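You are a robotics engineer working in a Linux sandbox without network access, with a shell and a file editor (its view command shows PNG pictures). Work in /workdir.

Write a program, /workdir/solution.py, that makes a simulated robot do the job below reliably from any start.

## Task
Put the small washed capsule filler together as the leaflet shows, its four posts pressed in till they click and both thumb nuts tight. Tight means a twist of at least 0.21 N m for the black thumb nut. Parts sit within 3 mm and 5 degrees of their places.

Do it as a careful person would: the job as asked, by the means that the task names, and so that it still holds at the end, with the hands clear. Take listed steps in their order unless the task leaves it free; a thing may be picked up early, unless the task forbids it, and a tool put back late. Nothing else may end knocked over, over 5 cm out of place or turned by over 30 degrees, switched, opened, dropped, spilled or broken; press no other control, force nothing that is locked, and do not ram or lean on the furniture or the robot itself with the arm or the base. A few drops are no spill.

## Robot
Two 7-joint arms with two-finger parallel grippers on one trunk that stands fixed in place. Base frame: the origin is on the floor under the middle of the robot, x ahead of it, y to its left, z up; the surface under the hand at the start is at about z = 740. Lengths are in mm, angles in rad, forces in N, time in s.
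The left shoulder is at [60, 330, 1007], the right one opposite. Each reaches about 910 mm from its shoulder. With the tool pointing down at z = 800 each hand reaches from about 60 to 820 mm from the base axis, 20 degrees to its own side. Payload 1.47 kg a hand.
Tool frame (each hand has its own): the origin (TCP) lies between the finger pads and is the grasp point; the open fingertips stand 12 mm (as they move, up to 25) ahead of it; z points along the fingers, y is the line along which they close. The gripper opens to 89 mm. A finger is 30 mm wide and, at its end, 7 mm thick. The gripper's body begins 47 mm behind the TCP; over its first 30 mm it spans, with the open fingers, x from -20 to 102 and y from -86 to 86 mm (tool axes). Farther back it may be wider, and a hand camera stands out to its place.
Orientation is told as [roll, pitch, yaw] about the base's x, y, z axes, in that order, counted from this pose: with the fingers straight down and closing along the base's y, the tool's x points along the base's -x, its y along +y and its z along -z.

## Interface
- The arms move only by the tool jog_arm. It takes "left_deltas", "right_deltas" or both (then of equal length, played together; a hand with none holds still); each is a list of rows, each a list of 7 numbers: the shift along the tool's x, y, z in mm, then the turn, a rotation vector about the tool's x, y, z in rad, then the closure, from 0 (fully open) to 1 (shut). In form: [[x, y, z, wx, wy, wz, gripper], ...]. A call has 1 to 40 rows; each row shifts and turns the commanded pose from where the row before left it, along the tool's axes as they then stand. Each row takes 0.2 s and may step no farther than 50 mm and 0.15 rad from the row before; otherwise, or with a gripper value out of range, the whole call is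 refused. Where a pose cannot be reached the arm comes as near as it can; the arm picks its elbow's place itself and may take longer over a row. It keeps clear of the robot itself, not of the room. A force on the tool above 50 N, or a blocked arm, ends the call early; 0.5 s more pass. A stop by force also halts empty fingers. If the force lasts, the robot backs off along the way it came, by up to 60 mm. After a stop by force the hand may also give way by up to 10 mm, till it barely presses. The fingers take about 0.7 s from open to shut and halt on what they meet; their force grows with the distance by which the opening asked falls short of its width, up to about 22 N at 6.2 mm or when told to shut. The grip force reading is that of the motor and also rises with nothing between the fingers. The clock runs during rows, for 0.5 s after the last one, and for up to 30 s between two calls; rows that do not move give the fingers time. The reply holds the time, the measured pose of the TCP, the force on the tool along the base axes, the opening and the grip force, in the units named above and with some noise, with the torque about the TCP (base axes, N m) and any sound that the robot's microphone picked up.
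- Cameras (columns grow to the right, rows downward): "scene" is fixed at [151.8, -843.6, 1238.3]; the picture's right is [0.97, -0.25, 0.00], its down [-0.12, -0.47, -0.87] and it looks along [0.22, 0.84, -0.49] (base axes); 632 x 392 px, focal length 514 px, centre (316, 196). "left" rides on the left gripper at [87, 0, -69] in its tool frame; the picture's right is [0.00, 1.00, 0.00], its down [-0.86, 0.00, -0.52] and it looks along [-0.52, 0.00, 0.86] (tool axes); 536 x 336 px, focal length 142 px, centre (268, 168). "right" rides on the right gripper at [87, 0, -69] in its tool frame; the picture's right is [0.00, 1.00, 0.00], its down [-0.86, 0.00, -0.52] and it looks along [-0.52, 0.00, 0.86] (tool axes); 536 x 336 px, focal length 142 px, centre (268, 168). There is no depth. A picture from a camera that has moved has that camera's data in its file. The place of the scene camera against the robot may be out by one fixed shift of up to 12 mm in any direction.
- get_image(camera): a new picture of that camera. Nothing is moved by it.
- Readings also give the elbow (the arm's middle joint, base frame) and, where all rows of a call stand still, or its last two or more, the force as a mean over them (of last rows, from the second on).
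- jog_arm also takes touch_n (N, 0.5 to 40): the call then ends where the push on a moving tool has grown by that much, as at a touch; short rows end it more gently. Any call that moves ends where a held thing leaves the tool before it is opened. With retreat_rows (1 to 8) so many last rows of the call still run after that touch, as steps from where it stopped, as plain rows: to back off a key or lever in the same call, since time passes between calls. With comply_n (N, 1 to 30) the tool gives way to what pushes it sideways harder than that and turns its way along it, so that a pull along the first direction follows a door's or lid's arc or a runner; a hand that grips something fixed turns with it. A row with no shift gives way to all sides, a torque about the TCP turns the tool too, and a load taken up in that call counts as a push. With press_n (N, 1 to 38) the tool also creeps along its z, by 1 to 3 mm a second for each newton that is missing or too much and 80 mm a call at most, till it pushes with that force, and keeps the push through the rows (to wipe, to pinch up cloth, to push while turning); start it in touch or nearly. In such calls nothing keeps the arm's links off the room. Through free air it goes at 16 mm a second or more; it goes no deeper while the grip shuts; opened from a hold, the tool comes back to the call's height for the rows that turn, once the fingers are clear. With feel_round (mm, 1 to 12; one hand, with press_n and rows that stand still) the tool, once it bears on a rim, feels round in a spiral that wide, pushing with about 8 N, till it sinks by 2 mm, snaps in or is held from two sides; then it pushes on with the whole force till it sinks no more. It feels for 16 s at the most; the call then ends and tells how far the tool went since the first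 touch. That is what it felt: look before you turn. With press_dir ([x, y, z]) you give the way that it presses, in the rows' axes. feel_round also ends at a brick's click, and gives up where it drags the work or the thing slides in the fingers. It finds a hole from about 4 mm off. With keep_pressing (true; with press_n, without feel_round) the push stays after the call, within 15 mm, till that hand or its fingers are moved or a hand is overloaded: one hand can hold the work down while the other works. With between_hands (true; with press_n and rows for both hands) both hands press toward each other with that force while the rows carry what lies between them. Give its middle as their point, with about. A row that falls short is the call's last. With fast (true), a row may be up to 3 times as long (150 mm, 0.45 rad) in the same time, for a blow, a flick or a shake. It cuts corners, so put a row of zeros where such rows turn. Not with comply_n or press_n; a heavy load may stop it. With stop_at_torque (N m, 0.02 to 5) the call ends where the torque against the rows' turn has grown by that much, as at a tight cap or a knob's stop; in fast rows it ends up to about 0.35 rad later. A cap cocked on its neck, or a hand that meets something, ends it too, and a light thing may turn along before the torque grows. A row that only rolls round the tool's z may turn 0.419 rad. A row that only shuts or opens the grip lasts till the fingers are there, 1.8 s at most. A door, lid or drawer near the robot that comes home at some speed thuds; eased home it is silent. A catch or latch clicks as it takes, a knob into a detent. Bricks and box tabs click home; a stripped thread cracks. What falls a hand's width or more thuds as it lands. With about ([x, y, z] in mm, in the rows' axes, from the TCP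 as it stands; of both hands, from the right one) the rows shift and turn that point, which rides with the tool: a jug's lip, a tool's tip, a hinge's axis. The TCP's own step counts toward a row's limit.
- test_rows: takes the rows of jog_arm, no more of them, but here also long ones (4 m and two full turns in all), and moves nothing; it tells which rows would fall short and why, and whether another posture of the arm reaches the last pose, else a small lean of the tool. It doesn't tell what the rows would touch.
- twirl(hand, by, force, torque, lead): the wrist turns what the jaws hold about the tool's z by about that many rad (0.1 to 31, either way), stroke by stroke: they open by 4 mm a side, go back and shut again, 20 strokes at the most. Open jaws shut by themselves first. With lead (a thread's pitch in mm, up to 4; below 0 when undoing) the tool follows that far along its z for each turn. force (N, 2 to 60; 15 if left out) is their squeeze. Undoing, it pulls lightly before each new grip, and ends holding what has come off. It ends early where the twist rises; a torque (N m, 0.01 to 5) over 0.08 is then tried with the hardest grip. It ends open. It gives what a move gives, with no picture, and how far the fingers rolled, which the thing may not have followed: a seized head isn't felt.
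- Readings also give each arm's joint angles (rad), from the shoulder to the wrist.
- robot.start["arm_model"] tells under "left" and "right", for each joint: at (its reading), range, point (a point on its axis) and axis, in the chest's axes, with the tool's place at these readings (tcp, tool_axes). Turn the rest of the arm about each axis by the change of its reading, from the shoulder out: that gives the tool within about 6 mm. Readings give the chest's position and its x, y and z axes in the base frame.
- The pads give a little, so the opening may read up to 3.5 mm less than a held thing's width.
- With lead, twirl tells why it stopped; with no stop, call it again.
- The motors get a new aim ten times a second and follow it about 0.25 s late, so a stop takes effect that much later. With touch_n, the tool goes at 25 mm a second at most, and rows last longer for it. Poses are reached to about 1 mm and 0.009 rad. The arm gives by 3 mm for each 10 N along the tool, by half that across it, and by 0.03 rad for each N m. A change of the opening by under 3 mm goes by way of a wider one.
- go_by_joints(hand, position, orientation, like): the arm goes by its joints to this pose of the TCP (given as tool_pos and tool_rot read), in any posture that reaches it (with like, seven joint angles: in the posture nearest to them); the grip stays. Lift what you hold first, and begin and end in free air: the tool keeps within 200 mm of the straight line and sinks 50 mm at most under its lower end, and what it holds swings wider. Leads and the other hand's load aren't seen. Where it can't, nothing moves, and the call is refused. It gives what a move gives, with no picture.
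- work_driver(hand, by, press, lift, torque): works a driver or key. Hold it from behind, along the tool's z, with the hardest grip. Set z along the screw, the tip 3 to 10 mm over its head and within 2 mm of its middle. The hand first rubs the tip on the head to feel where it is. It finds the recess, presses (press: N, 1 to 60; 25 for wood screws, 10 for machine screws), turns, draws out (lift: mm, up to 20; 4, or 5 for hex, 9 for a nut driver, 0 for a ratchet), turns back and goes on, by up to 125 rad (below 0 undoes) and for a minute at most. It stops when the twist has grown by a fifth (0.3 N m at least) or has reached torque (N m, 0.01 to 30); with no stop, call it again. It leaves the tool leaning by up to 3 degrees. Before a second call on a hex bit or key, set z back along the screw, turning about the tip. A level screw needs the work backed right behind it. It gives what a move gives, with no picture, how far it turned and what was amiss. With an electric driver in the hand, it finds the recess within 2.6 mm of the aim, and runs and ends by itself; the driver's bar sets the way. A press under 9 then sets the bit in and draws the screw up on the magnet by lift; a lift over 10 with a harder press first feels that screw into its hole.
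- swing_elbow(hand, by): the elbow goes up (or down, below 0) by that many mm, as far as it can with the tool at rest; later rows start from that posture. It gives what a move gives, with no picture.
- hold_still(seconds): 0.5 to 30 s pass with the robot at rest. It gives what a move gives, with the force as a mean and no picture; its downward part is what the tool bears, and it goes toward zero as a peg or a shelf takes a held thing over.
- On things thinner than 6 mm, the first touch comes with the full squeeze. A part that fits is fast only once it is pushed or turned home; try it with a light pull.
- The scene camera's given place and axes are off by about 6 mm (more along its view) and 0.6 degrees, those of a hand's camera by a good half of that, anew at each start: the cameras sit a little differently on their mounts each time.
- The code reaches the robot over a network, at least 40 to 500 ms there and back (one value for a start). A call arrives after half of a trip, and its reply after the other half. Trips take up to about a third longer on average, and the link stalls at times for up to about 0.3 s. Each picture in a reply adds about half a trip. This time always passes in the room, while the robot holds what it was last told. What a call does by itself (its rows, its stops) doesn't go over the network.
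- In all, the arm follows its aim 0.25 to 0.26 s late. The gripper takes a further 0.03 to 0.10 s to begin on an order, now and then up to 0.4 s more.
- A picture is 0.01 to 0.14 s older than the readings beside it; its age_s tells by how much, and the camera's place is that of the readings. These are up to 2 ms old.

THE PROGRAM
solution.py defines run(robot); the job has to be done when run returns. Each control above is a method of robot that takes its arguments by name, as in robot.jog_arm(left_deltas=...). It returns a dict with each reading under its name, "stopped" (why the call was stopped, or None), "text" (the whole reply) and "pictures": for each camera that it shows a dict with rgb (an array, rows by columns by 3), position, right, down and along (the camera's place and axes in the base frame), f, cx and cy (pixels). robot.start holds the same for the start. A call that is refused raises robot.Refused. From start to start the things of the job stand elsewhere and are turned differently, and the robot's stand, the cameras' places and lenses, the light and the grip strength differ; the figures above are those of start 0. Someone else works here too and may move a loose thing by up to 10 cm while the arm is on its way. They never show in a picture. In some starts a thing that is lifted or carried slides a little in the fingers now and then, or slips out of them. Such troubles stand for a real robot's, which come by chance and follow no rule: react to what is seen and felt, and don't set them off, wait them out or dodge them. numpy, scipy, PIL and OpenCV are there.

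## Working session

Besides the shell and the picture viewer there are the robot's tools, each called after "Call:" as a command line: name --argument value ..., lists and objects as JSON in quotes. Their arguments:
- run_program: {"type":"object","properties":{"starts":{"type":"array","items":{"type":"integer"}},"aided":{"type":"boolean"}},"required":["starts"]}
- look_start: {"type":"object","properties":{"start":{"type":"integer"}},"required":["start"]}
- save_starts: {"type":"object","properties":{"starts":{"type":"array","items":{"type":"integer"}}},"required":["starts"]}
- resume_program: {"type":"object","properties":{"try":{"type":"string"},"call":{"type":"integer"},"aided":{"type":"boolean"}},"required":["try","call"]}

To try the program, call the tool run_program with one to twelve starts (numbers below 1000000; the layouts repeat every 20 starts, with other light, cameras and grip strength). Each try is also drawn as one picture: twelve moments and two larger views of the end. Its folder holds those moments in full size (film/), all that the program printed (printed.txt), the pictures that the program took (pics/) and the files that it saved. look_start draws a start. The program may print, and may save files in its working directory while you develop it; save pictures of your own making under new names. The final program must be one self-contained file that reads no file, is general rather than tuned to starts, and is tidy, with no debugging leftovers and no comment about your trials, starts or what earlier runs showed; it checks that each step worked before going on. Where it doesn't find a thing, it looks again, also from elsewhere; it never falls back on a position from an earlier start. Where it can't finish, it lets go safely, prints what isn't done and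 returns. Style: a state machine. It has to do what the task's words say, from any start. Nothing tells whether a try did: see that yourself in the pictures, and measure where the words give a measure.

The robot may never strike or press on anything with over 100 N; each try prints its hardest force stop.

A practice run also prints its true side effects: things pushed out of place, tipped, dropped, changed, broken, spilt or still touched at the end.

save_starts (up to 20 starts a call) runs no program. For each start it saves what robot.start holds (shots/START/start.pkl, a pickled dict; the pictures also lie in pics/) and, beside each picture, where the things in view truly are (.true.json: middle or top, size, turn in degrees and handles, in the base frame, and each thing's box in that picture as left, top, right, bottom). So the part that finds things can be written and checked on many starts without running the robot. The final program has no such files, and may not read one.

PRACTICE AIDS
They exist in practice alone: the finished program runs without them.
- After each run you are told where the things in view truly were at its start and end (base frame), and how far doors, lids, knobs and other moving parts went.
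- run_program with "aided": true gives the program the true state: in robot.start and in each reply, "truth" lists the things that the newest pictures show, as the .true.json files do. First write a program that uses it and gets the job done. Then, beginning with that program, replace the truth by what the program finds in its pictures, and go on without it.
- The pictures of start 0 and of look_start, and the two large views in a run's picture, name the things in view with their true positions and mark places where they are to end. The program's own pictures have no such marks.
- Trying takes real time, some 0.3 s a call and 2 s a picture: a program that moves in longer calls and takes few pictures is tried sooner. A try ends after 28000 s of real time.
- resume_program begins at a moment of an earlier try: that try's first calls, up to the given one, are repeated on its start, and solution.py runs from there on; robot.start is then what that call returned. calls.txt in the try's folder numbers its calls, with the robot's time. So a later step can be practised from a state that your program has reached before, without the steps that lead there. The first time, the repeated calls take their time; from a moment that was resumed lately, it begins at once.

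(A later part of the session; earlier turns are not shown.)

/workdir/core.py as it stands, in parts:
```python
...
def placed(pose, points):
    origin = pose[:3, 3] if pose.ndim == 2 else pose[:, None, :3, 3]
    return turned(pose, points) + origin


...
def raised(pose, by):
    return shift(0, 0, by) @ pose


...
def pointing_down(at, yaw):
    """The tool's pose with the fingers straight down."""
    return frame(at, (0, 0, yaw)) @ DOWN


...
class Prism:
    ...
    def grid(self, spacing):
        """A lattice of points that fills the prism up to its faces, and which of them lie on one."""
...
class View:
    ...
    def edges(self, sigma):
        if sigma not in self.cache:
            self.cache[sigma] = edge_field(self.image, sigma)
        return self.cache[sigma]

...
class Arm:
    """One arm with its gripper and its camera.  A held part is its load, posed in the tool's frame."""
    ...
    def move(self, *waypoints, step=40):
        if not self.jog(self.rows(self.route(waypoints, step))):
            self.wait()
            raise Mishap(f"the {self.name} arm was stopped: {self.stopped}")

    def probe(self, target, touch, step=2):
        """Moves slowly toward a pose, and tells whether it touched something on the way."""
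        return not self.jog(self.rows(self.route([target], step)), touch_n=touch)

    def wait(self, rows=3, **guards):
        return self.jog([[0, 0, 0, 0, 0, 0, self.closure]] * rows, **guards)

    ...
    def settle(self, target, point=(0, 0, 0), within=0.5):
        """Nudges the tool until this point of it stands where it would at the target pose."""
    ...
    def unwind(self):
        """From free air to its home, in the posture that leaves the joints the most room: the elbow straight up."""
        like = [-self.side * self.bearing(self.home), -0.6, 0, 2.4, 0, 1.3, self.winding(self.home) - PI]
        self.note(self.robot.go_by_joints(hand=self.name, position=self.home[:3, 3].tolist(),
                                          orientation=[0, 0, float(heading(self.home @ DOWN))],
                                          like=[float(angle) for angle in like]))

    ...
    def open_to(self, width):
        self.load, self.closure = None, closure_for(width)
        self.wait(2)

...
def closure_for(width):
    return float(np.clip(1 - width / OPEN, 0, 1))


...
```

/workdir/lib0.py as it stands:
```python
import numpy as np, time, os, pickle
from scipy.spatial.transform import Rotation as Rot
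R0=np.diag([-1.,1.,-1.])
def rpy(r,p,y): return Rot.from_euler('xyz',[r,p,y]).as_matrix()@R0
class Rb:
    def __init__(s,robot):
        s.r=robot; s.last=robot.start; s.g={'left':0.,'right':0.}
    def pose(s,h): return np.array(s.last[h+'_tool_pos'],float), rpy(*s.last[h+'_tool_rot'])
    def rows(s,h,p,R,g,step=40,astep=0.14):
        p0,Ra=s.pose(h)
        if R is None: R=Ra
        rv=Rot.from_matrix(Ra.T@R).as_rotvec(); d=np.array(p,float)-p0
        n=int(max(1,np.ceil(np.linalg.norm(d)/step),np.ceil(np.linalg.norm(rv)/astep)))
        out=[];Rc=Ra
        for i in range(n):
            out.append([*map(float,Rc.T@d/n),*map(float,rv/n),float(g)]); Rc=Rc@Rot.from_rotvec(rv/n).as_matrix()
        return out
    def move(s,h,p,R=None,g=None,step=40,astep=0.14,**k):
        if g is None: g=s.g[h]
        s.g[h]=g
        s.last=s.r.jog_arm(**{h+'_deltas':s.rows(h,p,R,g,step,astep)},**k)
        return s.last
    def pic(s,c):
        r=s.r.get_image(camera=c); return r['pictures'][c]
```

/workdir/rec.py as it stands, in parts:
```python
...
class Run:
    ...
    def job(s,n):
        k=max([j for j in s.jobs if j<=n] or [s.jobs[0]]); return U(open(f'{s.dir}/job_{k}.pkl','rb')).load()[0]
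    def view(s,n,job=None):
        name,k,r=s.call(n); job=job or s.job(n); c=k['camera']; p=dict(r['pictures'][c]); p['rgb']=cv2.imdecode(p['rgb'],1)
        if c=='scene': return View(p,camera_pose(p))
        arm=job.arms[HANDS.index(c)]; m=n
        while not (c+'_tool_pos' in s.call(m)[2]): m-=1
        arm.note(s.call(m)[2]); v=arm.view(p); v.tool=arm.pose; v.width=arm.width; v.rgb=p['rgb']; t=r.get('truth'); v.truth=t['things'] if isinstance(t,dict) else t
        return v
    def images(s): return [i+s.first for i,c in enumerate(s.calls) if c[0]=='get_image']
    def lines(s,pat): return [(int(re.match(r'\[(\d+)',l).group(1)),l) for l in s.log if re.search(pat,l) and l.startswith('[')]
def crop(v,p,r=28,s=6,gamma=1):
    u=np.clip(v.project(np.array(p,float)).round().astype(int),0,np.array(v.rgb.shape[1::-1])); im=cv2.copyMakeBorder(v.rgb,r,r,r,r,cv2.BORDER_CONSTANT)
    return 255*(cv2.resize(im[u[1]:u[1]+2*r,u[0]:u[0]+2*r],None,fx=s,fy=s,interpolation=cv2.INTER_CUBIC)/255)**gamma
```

View /workdir/v/a.png

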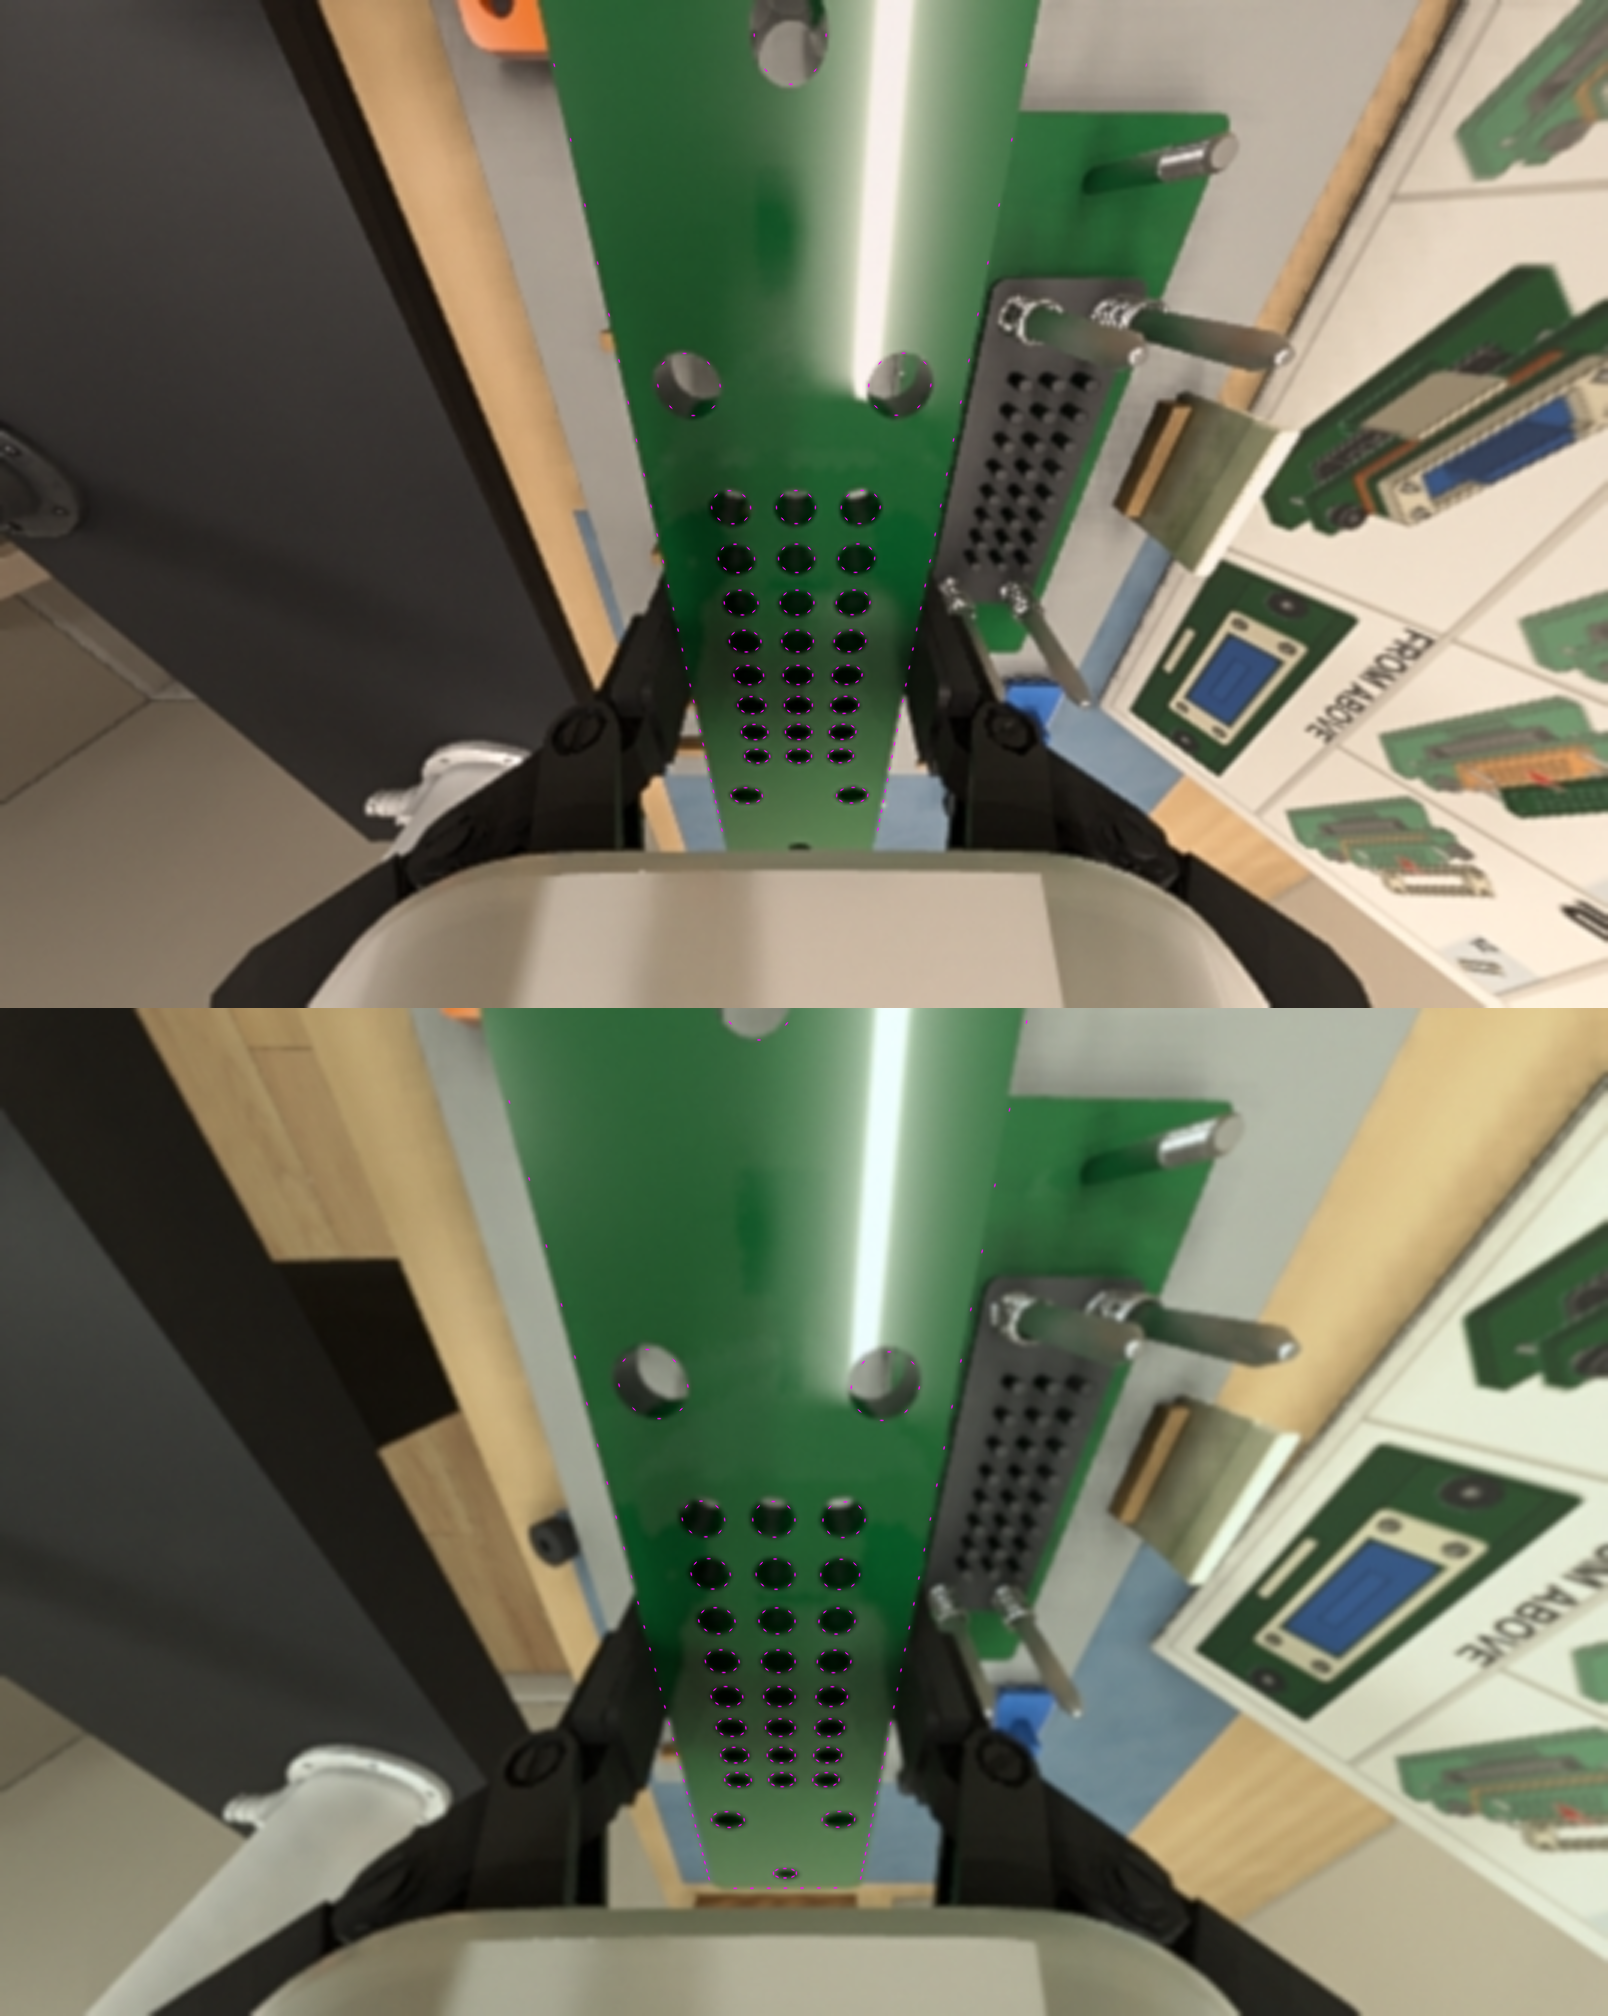

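```bash
cd /workdir && ./L 018_start15 115 127; echo ...; ./L 018_start15 162 400 "jog\|test" | cut -c1-130 | head -40; echo; ./L 018_start19 80 400 "jog\|test\|cand\|load shift\|plan" | cut -c1-130 | head -70
```

```text
[115 156s] plan right direct hold 0 open 24 18 wind [1.49 1.37] goal [426.91 80.03 758.2]
[115 156s] PICK post
[116 158s] jog r 2 [343.2 -195.6 872.] [0. 0. -1.05] F [-0.6 -0.1 -1.] M -0.01 w 23.7 
[117 159s] jog r 1 [344.7 -196.1 872.2] [0. 0. -1.05] F [-0.1 -0.3 -0.1] M 0.03 w 23.7 
[118 160s] jog r 1 [344. -194.6 870.8] [0. 0. -1.05] F [1.2 -0.1 0.1] M 0.0 w 23.7 
[119 161s] jog r 1 [344.6 -194.4 872.4] [0. 0. -1.05] F [-0.1 0.1 -0.6] M -0.01 w 23.7 
[120 162s] jog r 1 [344.1 -196. 872.2] [0. 0. -1.05] F [-0.1 -0.1 -0.7] M 0.01 w 23.7 
[121 162s] jog r 1 [345.2 -195.4 871.3] [0. 0. -1.05] F [0.6 0.8 0.7] M 0.01 w 23.7 
[122 166s] jog r 14 {'touch_n': 4} [343.9 -195.1 832.3] [-0.01 -0. -1.05] F [-0.2 -0.3 0.4] M 0.02 w 23.7 
[123 167s] jog r 2 [344.2 -195. 832.5] [-0.01 -0. -1.05] F [1.4 0.7 -0.4] M 0.01 w 9.8 
[124 169s] jog r 4 [344.3 -194.6 859.4] [-0.01 -0. -1.05] F [0.7 0. 0.2] M 0.01 w 9.8 
[124 169s] CARRY post
[125 171s] jog r 10 [398.4 -0.3 883.9] [-0.01 0. -0.68] F [-1.7 1.2 -1.] M -0.03 w 0.0 {'stopped': 'row 8 (right hand): the held thing left the tool; the commanded pose is now the'}
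[125 171s] MISHAP the post left the fingers
[125 171s] >> carry: the post left the fingers
[125 171s] RECOVER post
[126 172s] jog r 2 [400.4 -4.3 884.5] [-0. 0. -0.69] F [-0.2 -0.6 0.5] M 0.0 w 40.0 
[126 172s] CHOOSE post
[126 172s] SEARCH post
...
[162 233s] CHOOSE post
[162 233s] APPROACH post
[163 233s] plan right direct hold 0 open 24 18 wind [4.27 4.25] goal [426.91 80.03 758.2]
[168 237s] cand post m0.57 [501.63 163.8 815.18] yaw-6.7 tilt3.4 
[168 237s] confirm True post m0.57 [501.63 163.8 815.18] yaw-6.7 tilt3.4 
[169 237s] plan right direct hold 0 open 24 18 wind [4.26 4.25] goal [426.91 80.03 758.2]
[169 237s] PICK post
[178 253s] MISHAP the fingers did not get hold of the post
[178 253s] >> pick: the fingers did not get hold of the post
[178 253s] RECOVER post
[180 255s] CHOOSE post
[180 255s] APPROACH post
[181 255s] plan right direct hold 0 open 24 18 wind [4.79 4.77] goal [426.91 80.03 758.2]
[186 258s] cand post m0.66 [502.49 160.32 802.68] yaw2.1 tilt4.2 
[186 258s] confirm True post m0.66 [502.49 160.32 802.68] yaw2.1 tilt4.2 
[187 258s] plan right direct hold 0 open 24 18 wind [4.79 4.77] goal [426.91 80.03 758.2]
[187 258s] PICK post
[191 270s] MISHAP the fingers did not get hold of the post
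[191 270s] >> pick: the fingers did not get hold of the post
[191 270s] RECOVER post
[193 273s] CHOOSE post
[193 273s] APPROACH post
[194 273s] plan right direct hold 0 open 24 18 wind [5.31 5.29] goal [426.91 80.03 758.2]
[199 276s] cand post m0.55 [503.18 159.16 795.62] yaw-0.7 tilt2.2 
[199 276s] confirm True post m0.55 [503.18 159.16 795.62] yaw-0.7 tilt2.2 
[200 276s] plan right direct hold 0 open 24 18 wind [5.3 5.29] goal [426.91 80.03 758.2]
[200 276s] PICK post
[205 288s] MISHAP the fingers did not get hold of the post
[205 288s] >> pick: the fingers did not get hold of the post
[205 288s] RECOVER post
[207 291s] GIVE_UP post
[207 291s] WITHDRAW post
[208 297s] >> not done: post, post, post, ejector plate, spring, spring, spring, spring, long plate, washer, washer, thumb nut, th

[85 114s] confirm True spring m1.25 [611.48 -294.01 750.02] yaw29.6 tilt0.1 err[0.48 -0.01 0.02] tt 0
[85 114s] CHOOSE
[85 114s] APPROACH post
[91 120s] confirm True post m0.67 [394.68 -204.65 795.5] yaw-0.1 tilt0.0 err[-0.32 0.35 0.5] tt 0
[92 120s] PICK post
[101 132s] CARRY post
[104 136s] base [495.23 -39.69 752.] -0.22 moved 0.4 m1.32
[104 136s] SEAT post
[117 187s] PUSH_HOME post
[122 195s] MISHAP the post does not click in
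[122 195s] >> push_home: the post does not click in
[122 195s] RECOVER post
[122 195s] CHOOSE post
[122 195s] APPROACH post
[128 197s] confirm True post m0.42 [519.07 -103.58 807.91] yaw1.9 tilt3.0 
[129 197s] PICK post
[134 210s] MISHAP the fingers did not get hold of the post
[134 210s] >> pick: the fingers did not get hold of the post
[134 210s] RECOVER post
[136 212s] CHOOSE post
[136 212s] APPROACH post
[143 217s] confirm True post m0.54 [525.6 -97.24 806.9] yaw24.7 tilt2.9 
[144 217s] PICK post
[151 230s] MISHAP the fingers did not get hold of the post
[151 230s] >> pick: the fingers did not get hold of the post
[151 230s] RECOVER post
[153 233s] CHOOSE post
[153 233s] APPROACH post
[160 237s] confirm True post m0.47 [528.45 -105.49 807.04] yaw24.7 tilt2.7 
[161 237s] PICK post
[166 249s] MISHAP the fingers did not get hold of the post
[166 249s] >> pick: the fingers did not get hold of the post
[166 249s] RECOVER post
[168 252s] CHOOSE post
[168 252s] APPROACH post
[175 257s] confirm True post m0.51 [528.85 -94.47 806.62] yaw35.8 tilt2.4 
[176 257s] PICK post
[181 269s] MISHAP the fingers did not get hold of the post
[181 269s] >> pick: the fingers did not get hold of the post
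[181 269s] RECOVER post
[183 272s] CHOOSE post
[183 272s] APPROACH post
[190 276s] confirm True post m0.45 [528.87 -82.03 814.56] yaw-1.1 tilt2.5 
[191 276s] PICK post
[197 289s] MISHAP the fingers did not get hold of the post
[197 289s] >> pick: the fingers did not get hold of the post
[197 289s] RECOVER post
[199 292s] GIVE_UP post
[199 292s] WITHDRAW post
[200 295s] >> not done: post, post, post, post, ejector plate, spring, spring, spring, spring, long plate, washer, washer, thumb n
```

```bash
cd /workdir && export OMP_NUM_THREADS=1 && ./L 018_start19 92 123; cat > t9.py <<'E'
from rec import *
ims=[]
R=Run('018_start19'); print(R.images()[-30:])
for n in [i for i in R.images() if 100<i<130][:2]:
    v=R.view(n); print(n,[(t['name'],t['centre'],t['tilt']) for t in v.truth if 'post' in t['name'] or 'base' in t['name']]); ims.append(v.rgb)
R=Run('018_start15')
for n in [i for i in R.images() if 125<i<133][:2]:
    v=R.view(n); print(n,v.eye,[(t['name'],t['centre'],t['tilt']) for t in v.truth if 'post' in t['name']]); ims.append(v.rgb)
grid(ims,'v/a.png',2,1.5)
E
python t9.py
```

```text
[92 120s] plan right direct hold 0 open 24 18 wind [2.71 2.81] goal [512.79 -109.78 758.2]
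[92 120s] PICK post
[93 122s] jog r 2 [394. -203.9 872.2] [-0. -0. -2.35] F [-0.5 0.8 -0.2] M 0.0 w 24.1 
[94 123s] jog r 1 [394.4 -205.6 872.1] [-0. -0. -2.35] F [0.1 0.5 0.5] M 0.02 w 23.4 
[95 124s] jog r 1 [394.4 -205.5 872.2] [-0. -0. -2.35] F [-0.1 1. 0.] M 0.0 w 24.0 
[96 125s] jog r 1 [394.3 -203.6 871.1] [-0. -0. -2.35] F [0.1 0.3 -0.5] M 0.0 w 23.4 
[97 126s] jog r 1 [394.7 -205.5 872.5] [-0. -0. -2.35] F [0.5 -0.5 -0.3] M 0.01 w 23.9 
[98 126s] jog r 1 [394.7 -204.1 872.4] [-0. -0. -2.35] F [-1.4 1. 0.7] M 0.04 w 23.6 
[99 130s] jog r 14 {'touch_n': 4} [394.7 -203.7 831.] [0.01 -0. -2.35] F [0.4 0.3 -0.3] M -0.03 w 23.6 
[100 131s] jog r 2 [394.7 -203.6 831.1] [0. 0. -2.36] F [-0.3 -0.8 1.] M -0.04 w 9.9 
[101 132s] jog r 4 [394.9 -203.1 858.2] [0.01 0.01 -2.36] F [0.6 -0.4 -0.1] M -0.01 w 9.5 
[101 132s] CARRY post
[102 135s] jog r 6 [508.1 -107. 910.6] [0. -0. -2.35] F [0.1 0.1 -1.] M 0.02 w 9.9 
[103 136s] jog r 4 [515.7 -111.8 875.] [0. -0. -2.36] F [-0.4 0.6 -1.1] M 0.0 w 9.9 
[104 136s] load shift [0. 0. 0.] [0. 0. 0.] post m0.78 [516.27 -112.67 832.42] yaw-135.3 tilt2.7 err[1.27 0.33 10.42] tt 2 | before err[0.17 0.57 17.4] tt 2
[104 136s] base [495.23 -39.69 752.] -0.22 moved 0.4 m1.32
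[104 136s] SEAT post
[105 138s] jog r 1 [514.2 -110. 870.8] [0. -0. -2.36] F [-0.3 -0.5 -1.3] M -0.02 w 9.4 
[106 139s] jog r 5 {'touch_n': 5} [514.9 -111. 866.2] [-0. 0.01 -2.36] F [-1.5 0.4 0.1] M -0.01 w 9.4 {'stopped': 'row 4 (right hand): TOUCH
[107 140s] jog r 1 [513.5 -109.2 870.2] [0. -0. -2.36] F [-0.4 -0.4 -1.2] M -0.01 w 9.4 
[108 142s] jog r 9 {'touch_n': 5} [514.3 -108.9 866.] [0. -0. -2.36] F [0.7 -0.6 0.4] M 0.03 w 9.4 {'stopped': 'row 6 (right hand): TOUCH
[109 144s] jog r 5 {'press_n': 7} [515.5 -108.1 865.7] [0. 0. -2.36] F [0.4 0.1 6.2] M 0.0 w 9.4 
[110 160s] jog r 3 {'press_n': 7, 'feel_round': 4} [513. -112.5 863.5] [0. 0.01 -2.36] F [0. 0.6 6.] M 0.04 w 9.7 {'the right tool went since the first touch': '[-2.5, -4.2, -2.3]'}
[111 162s] jog r 5 {'touch_n': 5} [513. -113.2 863.6] [0. 0. -2.36] F [-0.5 -0.6 0.1] M 0.03 w 9.7 {'stopped': 'row 3 (right hand): TOUCH
[112 163s] jog r 5 {'press_n': 7} [513. -113.3 863.5] [0. 0. -2.36] F [-0.9 -0.1 6.2] M 0.0 w 9.7 
[113 180s] jog r 3 {'press_n': 7, 'feel_round': 4} [512.9 -113.2 861.] [-0. 0. -2.34] F [-0.2 -0.6 6.6] M -0.02 w 9.7 {'the right tool went since the first touch': '[-0.1, 0.1, -2.5]'}
[114 182s] jog r 5 {'press_n': 13} [513.9 -111.6 860.7] [0.01 0. -2.35] F [-0.9 0.5 12.2] M -0.03 w 9.7 
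[115 184s] jog r 2 [513.5 -112. 860.9] [0.01 0. -2.35] F [0.5 0.6 0.4] M -0.02 w 18.0 
[116 186s] jog r 5 [511. -112.2 891.] [-0. 0. -2.35] F [0.3 0.2 0.1] M 0.0 w 18.0 
[117 187s] jog r 1 [514.2 -112.5 906.2] [0.01 0. -2.35] F [0.2 -0.7 0.4] M 0.03 w 18.0 
[117 187s] PUSH_HOME post
[118 188s] jog r 2 [513.7 -111.8 906.4] [0.01 0. -2.35] F [-0.2 0. 0.1] M -0.02 w 0.0 
[119 189s] jog r 1 [513.3 -109.7 894.1] [0. -0.01 -2.35] F [0.1 0. 0.4] M 0.02 w 0.0 
[120 192s] jog r 14 {'touch_n': 3} [512.8 -109.9 867.3] [-0. 0. -2.35] F [0.8 -1.4 -0.3] M -0.02 w 0.0 
[121 194s] jog r 5 [513.9 -109.4 904.3] [-0. 0. -2.35] F [0.7 0.5 -1.] M -0.01 w 0.0 
[122 195s] jog r 1 [513.2 -110.5 904.] [-0. 0. -2.35] F [0.4 0. 0.4] M -0.01 w 0.0 
[122 195s] MISHAP the post does not click in
[122 195s] >> push_home: the post does not click in
[122 195s] RECOVER post
[122 195s] CHOOSE post
[122 195s] APPROACH post
[123 195s] plan right direct hold 0 open 24 18 wind [2.81 2.81] goal [512.96 -109.76 758.2]
[36, 39, 42, 45, 48, 51, 54, 57, 60, 63, 66, 69, 72, 75, 78, 82, 85, 89, 91, 104, 126, 128, 141, 143, 158, 160, 173, 175, 188, 190]
104 [('guide post', [515.0, -113.0, 822.0], 2), ('guide post', [395.0, -245.0, 795.0], 0), ('guide post', [395.0, -285.0, 795.0], 0), ('guide post', [395.0, -325.0, 795.0], 0)]
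126 [('guide post', [559.0, -104.0, 757.0], 90), ('guide post', [395.0, -245.0, 795.0], 0), ('guide post', [395.0, -285.0, 795.0], 0), ('guide post', [395.0, -325.0, 795.0], 0)]
129 [359.32 -61.14 930.92] [('guide post', [463.0, 80.0, 802.0], 0), ('guide post', [318.0, -94.0, 757.0], 90), ('guide post', [345.0, -235.0, 795.0], 0)]
132 [360.21  59.54 932.14] [('guide post', [463.0, 80.0, 802.0], 0), ('guide post', [318.0, -94.0, 757.0], 90), ('guide post', [345.0, -235.0, 795.0], 0), ('guide post', [345.0, -275.0, 795.0], 0)]
```

View /workdir/v/a.png

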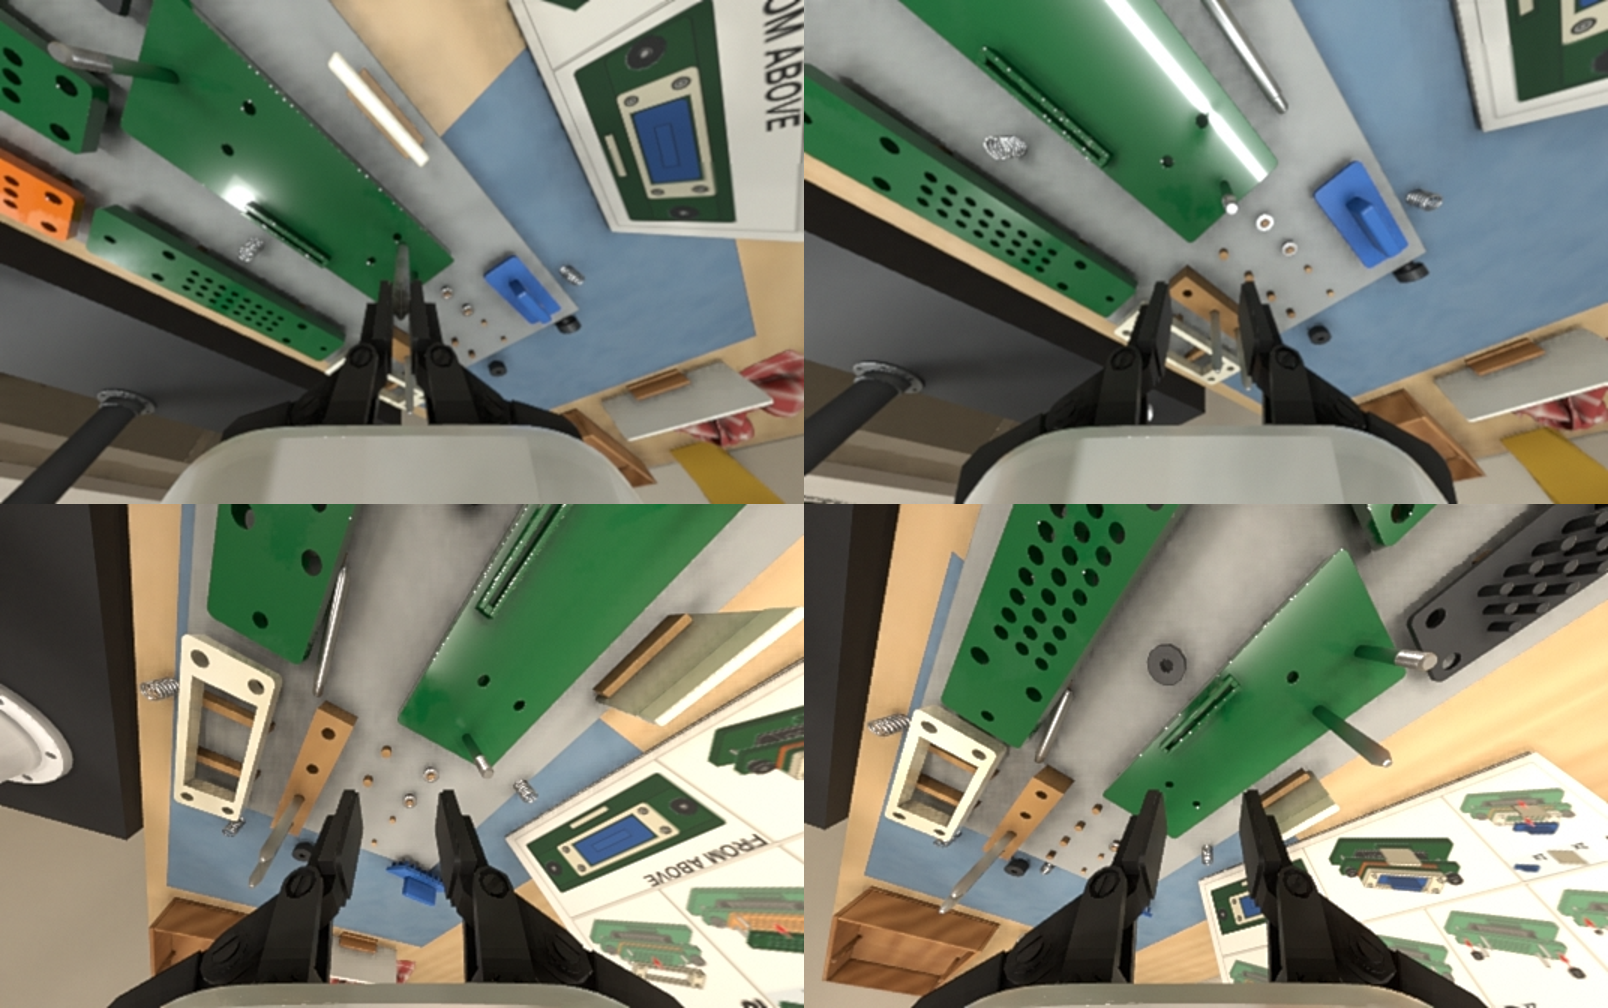

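```bash
cd /workdir
for r in 015_start0 015_start1 015_start4 015_start6 016_start0 016_start4 016_start6 016_start9 017_start4 018_start0 018_start2 018_start6 018_start9 018_start11 018_start15 018_start16 018_start19; do echo "$r picks $(grep -c '\] CARRY' runs/$r/log.txt) push $(grep -c '\] PUSH_HOME' runs/$r/log.txt) left: $(grep 'MISHAP.*left the' runs/$r/log.txt | sed 's/MISHAP the//; s/left the fingers//' | tr '\n' ' ') moved: $(grep '>>.*no longer' runs/$r/log.txt | sed 's/>> the//; s/is no longer.*//' | tr '\n' ' ') z: $(grep 'load shift' runs/$r/log.txt | sed 's/.*before err\[//; s/\].*//' | awk 'NF==3{printf "%.0f ",$3}')"; done; grep -h snap runs/018_start*/log.txt | sed 's/.*jog . //; s/\[.*F/F/' | cut -c1-75 | awk '{print $2,$3,$4,$5}' | sed 's/F.*//' | sort | uniq -c
```

```text
015_start0 picks 4 push 0 left:  moved:  z: -0 -0 -0 
015_start1 picks 4 push 0 left:  moved:  z: -0 0 -0 
015_start4 picks 6 push 0 left:  moved:  z: 0 -1 -0 -0 -1 
015_start6 picks 12 push 0 left: [341 601s]  long plate   moved:  z: 0 0 -1 0 1 0 0 1 
016_start0 picks 4 push 0 left:  moved:  z: 1 -0 0 
016_start4 picks 16 push 0 left:  moved: [477 593s]  thumb nut   z: -0 0 0 0 -0 -1 -0 -0 -1 -0 
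016_start6 picks 11 push 0 left:  moved: [433 586s]  washer  [445 598s]  washer  [457 610s]  washer  [469 621s]  washer   z: -0 12 0 -0 0 1 1 1 -0 -0 
016_start9 picks 11 push 0 left:  moved:  z: 0 0 -0 3 -0 0 -0 0 -0 -0 
017_start4 picks 11 push 0 left: [693 939s]  middle plate  [739 999s]  capping plate   moved: [469 580s]  thumb nut   z: 2 0 4 -0 -2 -1 -1 
018_start0 picks 12 push 0 left:  moved: [318 460s]  spring   z: -0 -0 0 0 -0 -0 0 1 0 0 -0 
018_start2 picks 10 push 0 left:  moved:  z: -0 -1 0 0 0 0 0 -1 0 
018_start6 picks 19 push 0 left:  moved:  z: -0 -0 -0 -0 -1 1 -0 1 -0 -2 -2 0 -0 0 -1 -0 
018_start9 picks 10 push 0 left:  moved:  z: 0 0 -0 0 2 1 -0 2 
018_start11 picks 12 push 0 left: [361 638s]  spring   moved: [374 665s]  spring  [387 690s]  spring  [506 925s]  washer   z: 1 0 -0 -0 -0 -1 1 -0 -0 -0 
018_start15 picks 2 push 0 left: [125 171s]  post   moved: [139 196s]  post   z: 0 
018_start16 picks 14 push 0 left:  moved:  z: 0 0 0 -0 0 -0 -0 -1 -0 -0 -0 -1 -0 
018_start19 picks 1 push 1 left:  moved:  z: 17 
     13 {'press_n': 13} 
     12 {'touch_n': 5} 
```

```bash
cd /workdir && for r in 018_start6 018_start0 018_start2 016_start9 016_start4; do echo == $r; awk '/PICK washer/{p=1; print} p&&/jog/{l[++n]=$0} /CARRY|MISHAP/{if(p){for(i=(n>3?n-3:1);i<=n;i++)print l[i]; print; n=0}; p=0}' runs/$r/log.txt | sed 's/  */ /g; s/\[ /[/g; s/ \]/]/g' | cut -c1-130 | head -14; done; grep -h "confirm.*washer" runs/018_start{0,6}/log.txt | cut -c1-140
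```

```text
== 018_start6
[366 516s] PICK washer cpu119
[367 519s] jog r 5 [496.4 -206.2 794.2] [-0.01 0. -2.09] F [-0.3 -0.2 -0.2] M 0.01 w 29.7 
[368 520s] jog r 6 {'touch_n': 4} [496.5 -205.4 778.8] [-0. 0. -2.09] F [0. -0.1 -0.2] M 0.02 w 29.7 
[369 522s] jog r 2 [496.5 -205.4 778.9] [0.01 0. -2.09] F [0.4 0.2 -0.3] M 0.0 w 9.5 
[370 523s] jog r 2 [496.6 -205.4 778.9] [0.01 0. -2.1] F [0.7 -0.5 0.5] M -0.04 w 29.5 
[370 523s] MISHAP the fingers did not get hold of the washer
[379 529s] PICK washer cpu121
[383 541s] jog r 6 {'touch_n': 4} [498.3 -205.6 777.8] [-0. 0. 1.57] F [-0.3 -0.3 -0.5] M -0.01 w 29.8 
[384 542s] jog r 1 [498.8 -203.5 778.8] [-0. 0. 1.57] F [0.3 0.3 0.] M 0.02 w 29.8 
[385 543s] jog r 2 [498.3 -203.5 778.6] [0. 0. 1.57] F [-2.2 1.4 0.2] M 0.02 w 15.0 
[386 545s] jog r 4 [498.4 -203.5 804.8] [0. -0. 1.57] F [0.8 0.3 -0.1] M 0.0 w 15.0 
[386 545s] CARRY washer cpu121
[409 570s] PICK washer cpu125
[411 574s] jog r 6 {'touch_n': 4} [496.2 -244.7 779.2] [0. -0. 1.57] F [0.3 0.7 -0.6] M -0.01 w 30.2 
== 018_start0
[448 671s] PICK washer cpu191
[453 679s] jog r 6 {'touch_n': 4} [446.4 -157.7 777.9] [-0. 0. -2.1] F [-0.5 0. -0.6] M -0.04 w 29.6 
[454 680s] jog r 1 [446.7 -154.4 780.1] [0.01 0. -2.09] F [-0.1 0.6 -1.1] M 0.03 w 29.6 
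[455 681s] jog r 2 [446.8 -154.5 780.1] [0.01 0. -2.09] F [0.7 0.4 0.] M 0.02 w 15.2 
[456 683s] jog r 4 [445.7 -154.3 807.] [0.01 0. -2.09] F [-0.4 -0.3 0.1] M 0.0 w 15.2 
[456 683s] CARRY washer cpu191
[481 710s] PICK washer cpu195
[483 714s] jog r 1 [446.9 -195.2 793.8] [0. 0. -2.09] F [0.3 0.7 0.5] M -0.02 w 30.1 
[484 716s] jog r 5 {'touch_n': 4} [447.1 -195.9 779.5] [0. 0. -2.09] F [1. 0.2 -0.2] M 0.03 w 30.1 
[485 717s] jog r 2 [446.9 -195.1 779.8] [0. -0.01 -2.09] F [-0.9 2.2 0.8] M -0.02 w 9.8 
[486 718s] jog r 2 [447.2 -196.1 779.7] [0. -0.01 -2.09] F [0.1 -0.1 0.2] M 0.02 w 29.8 
[486 718s] MISHAP the fingers did not get hold of the washer
[495 724s] PICK washer cpu198
[502 736s] jog r 1 [432.7 -194.2 776.9] [-0. -0. -3.14] F [0.9 -0.8 1.] M 0.0 w 29.5 
== 018_start2
[484 642s] PICK washer cpu186
[486 645s] jog r 1 [446.4 -104.7 795.2] [0. 0. -2.1] F [-0.3 0.1 0.8] M -0.03 w 29.7 
[487 648s] jog r 6 {'touch_n': 4} [447. -104.5 780.4] [0. 0. -2.1] F [0.4 0.5 -0.9] M -0.02 w 29.7 
[488 649s] jog r 2 [447.3 -104.4 780.] [0. 0. -2.09] F [1.3 -0.9 -0.4] M 0.02 w 9.5 
[489 650s] jog r 2 [447.3 -104.4 780.] [0. 0. -2.09] F [0.6 -0.3 0.2] M 0.03 w 29.7 
[489 650s] MISHAP the fingers did not get hold of the washer
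== 016_start9
[359 488s] PICK washer cpu106
[362 492s] jog r 1 [446.3 -205.4 795.4] [0. -0. -1.83] F [0.2 0.3 -0.3] M -0.03 w 29.4 
[363 494s] jog r 5 {'touch_n': 4} [446.6 -204.8 782.5] [0. 0.01 -1.84] F [-0.4 -0.2 -0.9] M 0.02 w 29.4 
[364 495s] jog r 2 [446.5 -204.7 782.5] [0. 0.01 -1.84] F [0.2 0.3 0.4] M -0.02 w 15.8 
[365 496s] jog r 4 [446.8 -204.9 808.7] [0. 0.01 -1.84] F [0. -0.2 -0.1] M -0.03 w 15.8 
[365 496s] CARRY washer cpu106
[384 524s] PICK washer cpu111
[386 531s] jog r 3 {'touch_n': 4} [440.5 -161.4 832.5] [0.01 0. -2.1] F [0.8 -0.1 0.8] M -0.01 w 29.5 
[387 532s] jog r 1 [440.2 -162.4 832.3] [-0. 0. -2.1] F [-0.3 -0.1 0.5] M -0.02 w 29.5 
[388 533s] jog r 2 [439.9 -162. 832.6] [-0. 0. -2.1] F [-1. 2. 0.6] M 0.0 w 7.8 
[389 534s] jog r 2 [439.9 -162.1 832.5] [-0. 0. -2.1] F [-0.7 0.2 0.] M -0.04 w 30.2 
[389 534s] MISHAP the fingers did not get hold of the washer
== 016_start4
[383 477s] PICK washer cpu97
[384 480s] jog l 5 [546.3 -55.2 795.2] [0. 0. 1.31] F [0.2 -0.3 -1.1] M -0.01 w 30.2 
[385 481s] jog l 5 {'touch_n': 4} [547.4 -55. 783.2] [0. 0. 1.31] F [0.4 -0.3 -0.1] M 0.02 w 30.2 
[386 482s] jog l 2 [547.4 -55.1 783.5] [0. 0. 1.31] F [0.4 -0.6 0.] M 0.0 w 15.2 
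[387 484s] jog l 4 [548. -54.2 809.8] [0. 0. 1.31] F [0.2 0. -0.7] M 0.02 w 15.2 
[387 484s] CARRY washer cpu97
[407 508s] PICK washer cpu99
[410 512s] jog l 5 {'touch_n': 4} [545.8 -95.2 781.1] [-0.01 -0. 1.31] F [-0.1 0.5 -0.6] M 0.01 w 29.9 
[411 513s] jog l 1 [546.6 -94.9 783.4] [-0.01 -0. 1.31] F [0.2 0.2 0.4] M 0.01 w 29.9 
[412 514s] jog l 2 [546.7 -94.8 783.3] [0. 0. 1.31] F [-0.1 -0.9 -0.9] M -0.02 w 15.0 
[413 516s] jog l 4 [546.5 -94.1 810.7] [0. 0. 1.31] F [-1.2 0.7 -0.2] M -0.04 w 15.0 
[413 516s] CARRY washer cpu99
[447 671s]   confirm True washer m1.07 [ 446.76 -155.2   760.8 ] yaw-0.0 tilt0.0 err[-0.24 -0.2  -0.2 ] true tilt 0
[480 710s]   confirm True washer m0.87 [ 446.72 -195.2   760.8 ] yaw-0.0 tilt0.0 err[-0.28 -0.2  -0.2 ] true tilt 0
[494 724s]   confirm True washer m1.13 [ 432.91 -194.57  752.8 ] yaw6.2 tilt0.0 err[-0.09  0.43 -0.2 ] true tilt 180
[513 748s]   confirm True washer m0.88 [ 432.77 -194.8   753.22] yaw8.4 tilt0.0 err[-0.23  0.2   0.22] true tilt 180
[530 769s]   confirm True washer m0.85 [ 432.61 -194.6   753.15] yaw14.7 tilt0.1 err[-0.39 -0.6   0.15] true tilt 180
[545 788s]   confirm True washer m0.82 [ 432.32 -194.53  753.02] yaw6.9 tilt0.1 err[-0.68 -0.53  0.02] true tilt 180
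[561 808s]   confirm True washer m0.85 [ 432.7  -194.5   753.05] yaw4.4 tilt0.1 err[-0.3  -0.5   0.05] true tilt 180
[365 516s]   confirm True washer m1.00 [ 496.49 -205.65  760.8 ] yaw-0.0 tilt0.0 err[-0.51 -0.65 -0.2 ] true tilt 0
[378 529s]   confirm True washer m0.85 [ 498.09 -204.    760.01] yaw-8.0 tilt0.0 err[ 0.09 -0.    0.01] true tilt 11
[408 570s]   confirm True washer m1.18 [ 496.47 -245.65  760.8 ] yaw-0.0 tilt0.0 err[-0.53 -0.65 -0.2 ] true tilt 0
```

```bash
cd /workdir && export OMP_NUM_THREADS=1 && cat > t9.py <<'E'
from rec import *
ims=[]
for run in ('018_start6','018_start0'):
    R=Run(run); a=R.lines('APPROACH washer')
    for k,_ in a[:2]:
        for n in [i for i in R.images() if i>k][1:2]:
            v=R.view(n); J=R.job(n); B=J.bench.board.pose
            for y in (-165,-205):
                ims.append(crop(v,placed(B,(62,y,20)),20,10))
            print(n,v.eye-B[:3,3])
grid(ims,'v/a.png',4,1)
E
python t9.py; cat lib1.py | head -40
```

```text
365 [110.32 -86.2  179.94]
378 [ 17.31 -83.84 180.64]
447 [107.59 -85.9  179.64]
480 [ 108.83 -127.16  143.61]
from lib0 import *
np.set_printoptions(suppress=True,linewidth=200)
def tip(w): return 12+np.sqrt(55**2-(35.5-(89-w)/2)**2)-42
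def G(w): return float(np.clip(1-w/89,0,1))
class X(Rb):
    def __init__(s,robot): super().__init__(robot); s.P={}
    def say(s,h,tag):
        r=s.last; ex={k:str(v)[:70] for k,v in r.items() if not k.startswith(('left','right','chest','text','pictures','time','arm_model','truth','stopped in','stops so')) and v}
        print(tag,r[h+'_tool_pos'],r[h+'_tool_rot'],'F',r[h+'_force'],'M',r[h+'_moment'],'w',r[h+'_grip_width'],r[h+'_gripper_force'],ex or '')
    def go(s,h,p,R=None,g=None,tol=None):
        s.move(h,p,R,g)
        if tol:
            for i in range(6):
                e=np.array(p)-s.pose(h)[0]
                if np.linalg.norm(e[:2])<tol and abs(e[2])<max(tol,.7): break
                s.move(h,s.pose(h)[0]+e*(1 if i==0 else .7),R if i==0 else None)
    def rel(s,h,d,step=5,g=None,**k):
        if g is None: g=s.g[h]
        s.g[h]=g; R=s.pose(h)[1]; d=R.T@np.array(d,float); n=int(max(1,np.ceil(np.linalg.norm(d)/step)))
        s.last=s.r.jog_arm(**{h+'_deltas':[[*map(float,d/n),0,0,0,g]]*n},**k)
    def still(s,h,n=3,g=None,**k):
        if g is None: g=s.g[h]
        s.g[h]=g; s.last=s.r.jog_arm(**{h+'_deltas':[[0,0,0,0,0,0,g]]*n},**k)
    def shot(s,h,tag):
        p=s.pic(h); p['tool']=s.pose(h if h!='scene' else 'right'); p['hand']=h; s.P[tag]=p; pickle.dump(s.P,open('P.pkl','wb'))
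```

View /workdir/v/a.png

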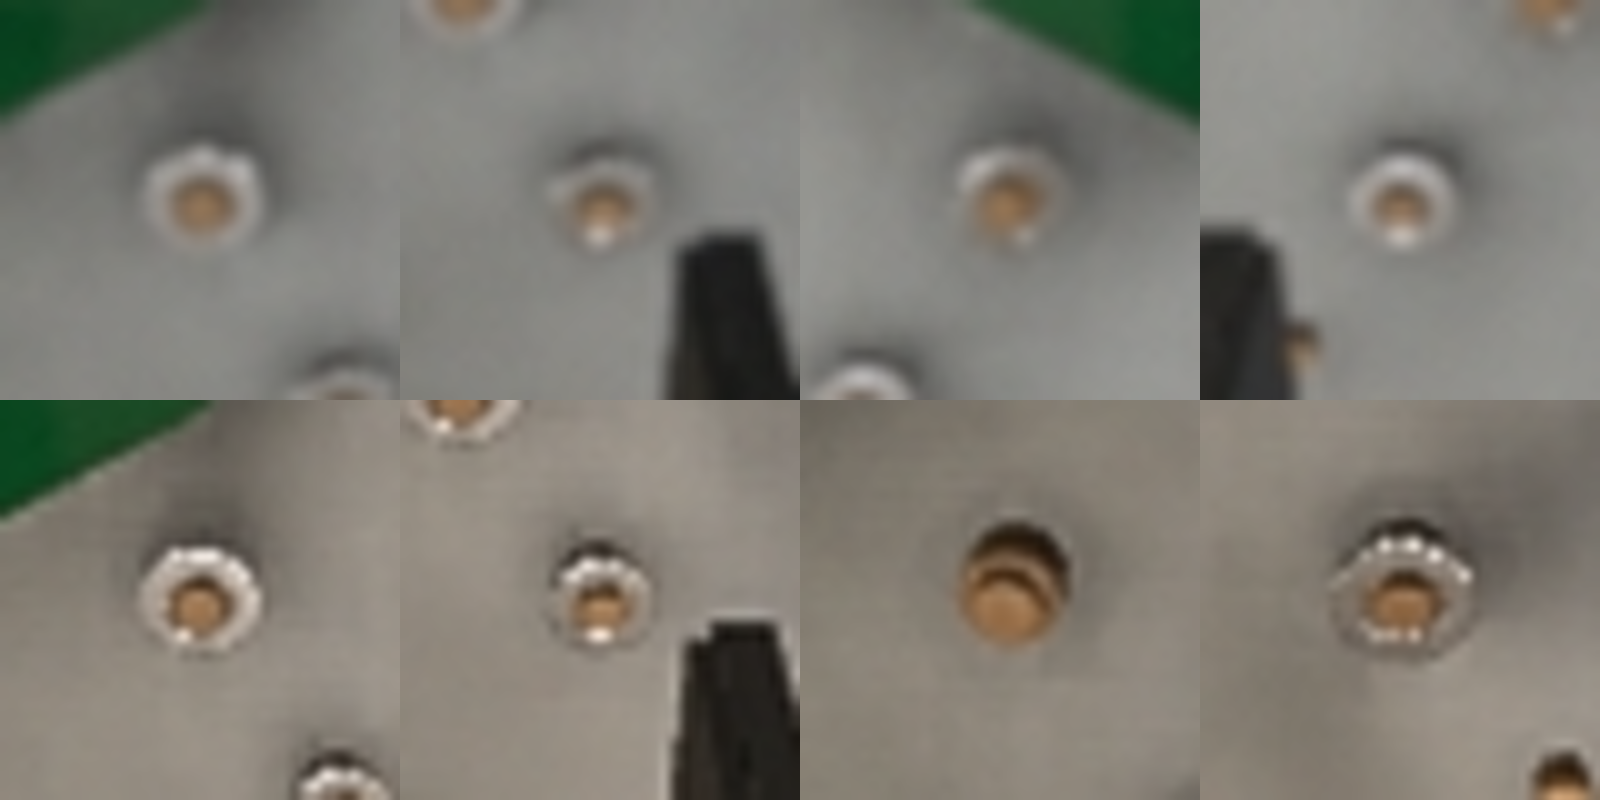

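```bash
cd /workdir && cat > xp.py <<'E'
# experiment helpers (aided)
import os, re, sys
sys.path.insert(0,'/workdir')
from core import *
np.set_printoptions(suppress=True,linewidth=200,precision=1)
K=int(re.findall(r'start(\d+)',os.getcwd())[0])
def truth(r,name):
    t=r['truth']; t=t['things'] if isinstance(t,dict) else t
    return [x for x in t if name in x['name']]
def see(robot,arm,name): return truth(robot.get_image(camera=arm.name),name)
E
cat > solution.py <<'E'
import sys; sys.path.insert(0,'/workdir')
from xp import *
def run(robot):
    depth,ask,op={0:(-6,0,30),20:(-6,13,24),40:(-2,0,30),60:(-2,13,24),80:(-4,13,24),100:(-4,11,24)}[K]
    L,A=Arm(robot,'left'),Arm(robot,'right'); L.unwind(); A.unwind(); rng=np.random.default_rng(K)
    out=[]
    for y in (-155,-195):
        A.closure=closure_for(op)
        A.move(pointing_down((447,y,900),-1.57)); A.move(pointing_down((447,y,800),-1.57),step=20)
        for i in range(12):
            off=np.append(rng.uniform(-.6,.6,2),0)
            T=pointing_down(np.array((447,y,760+depth+25))+off,-1.57)
            A.settle(raised(T,12),within=.7); A.probe(T,4,3); A.settle(T,within=1.0)
            A.closure=closure_for(ask); A.wait(2); w=A.width; p=A.pose[:3,3]-(447,y,785)
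            A.open_to(op); A.move(raised(T,12),step=5)
            out.append(f'{w:.1f}'+('' if w>12.5 and abs(w-ask)>.8 else f'!{p}'))
            if w<12.5 or abs(w-ask)<.8: break
        A.move(pointing_down((447,y,850),-1.57)); out.append(str([(t['centre'],t['tilt']) for t in see(robot,A,'washer') if abs(t['centre'][1]-y)<20])+'|')
    print(depth,ask,' '.join(out))
E
```

```text
(no output)
```

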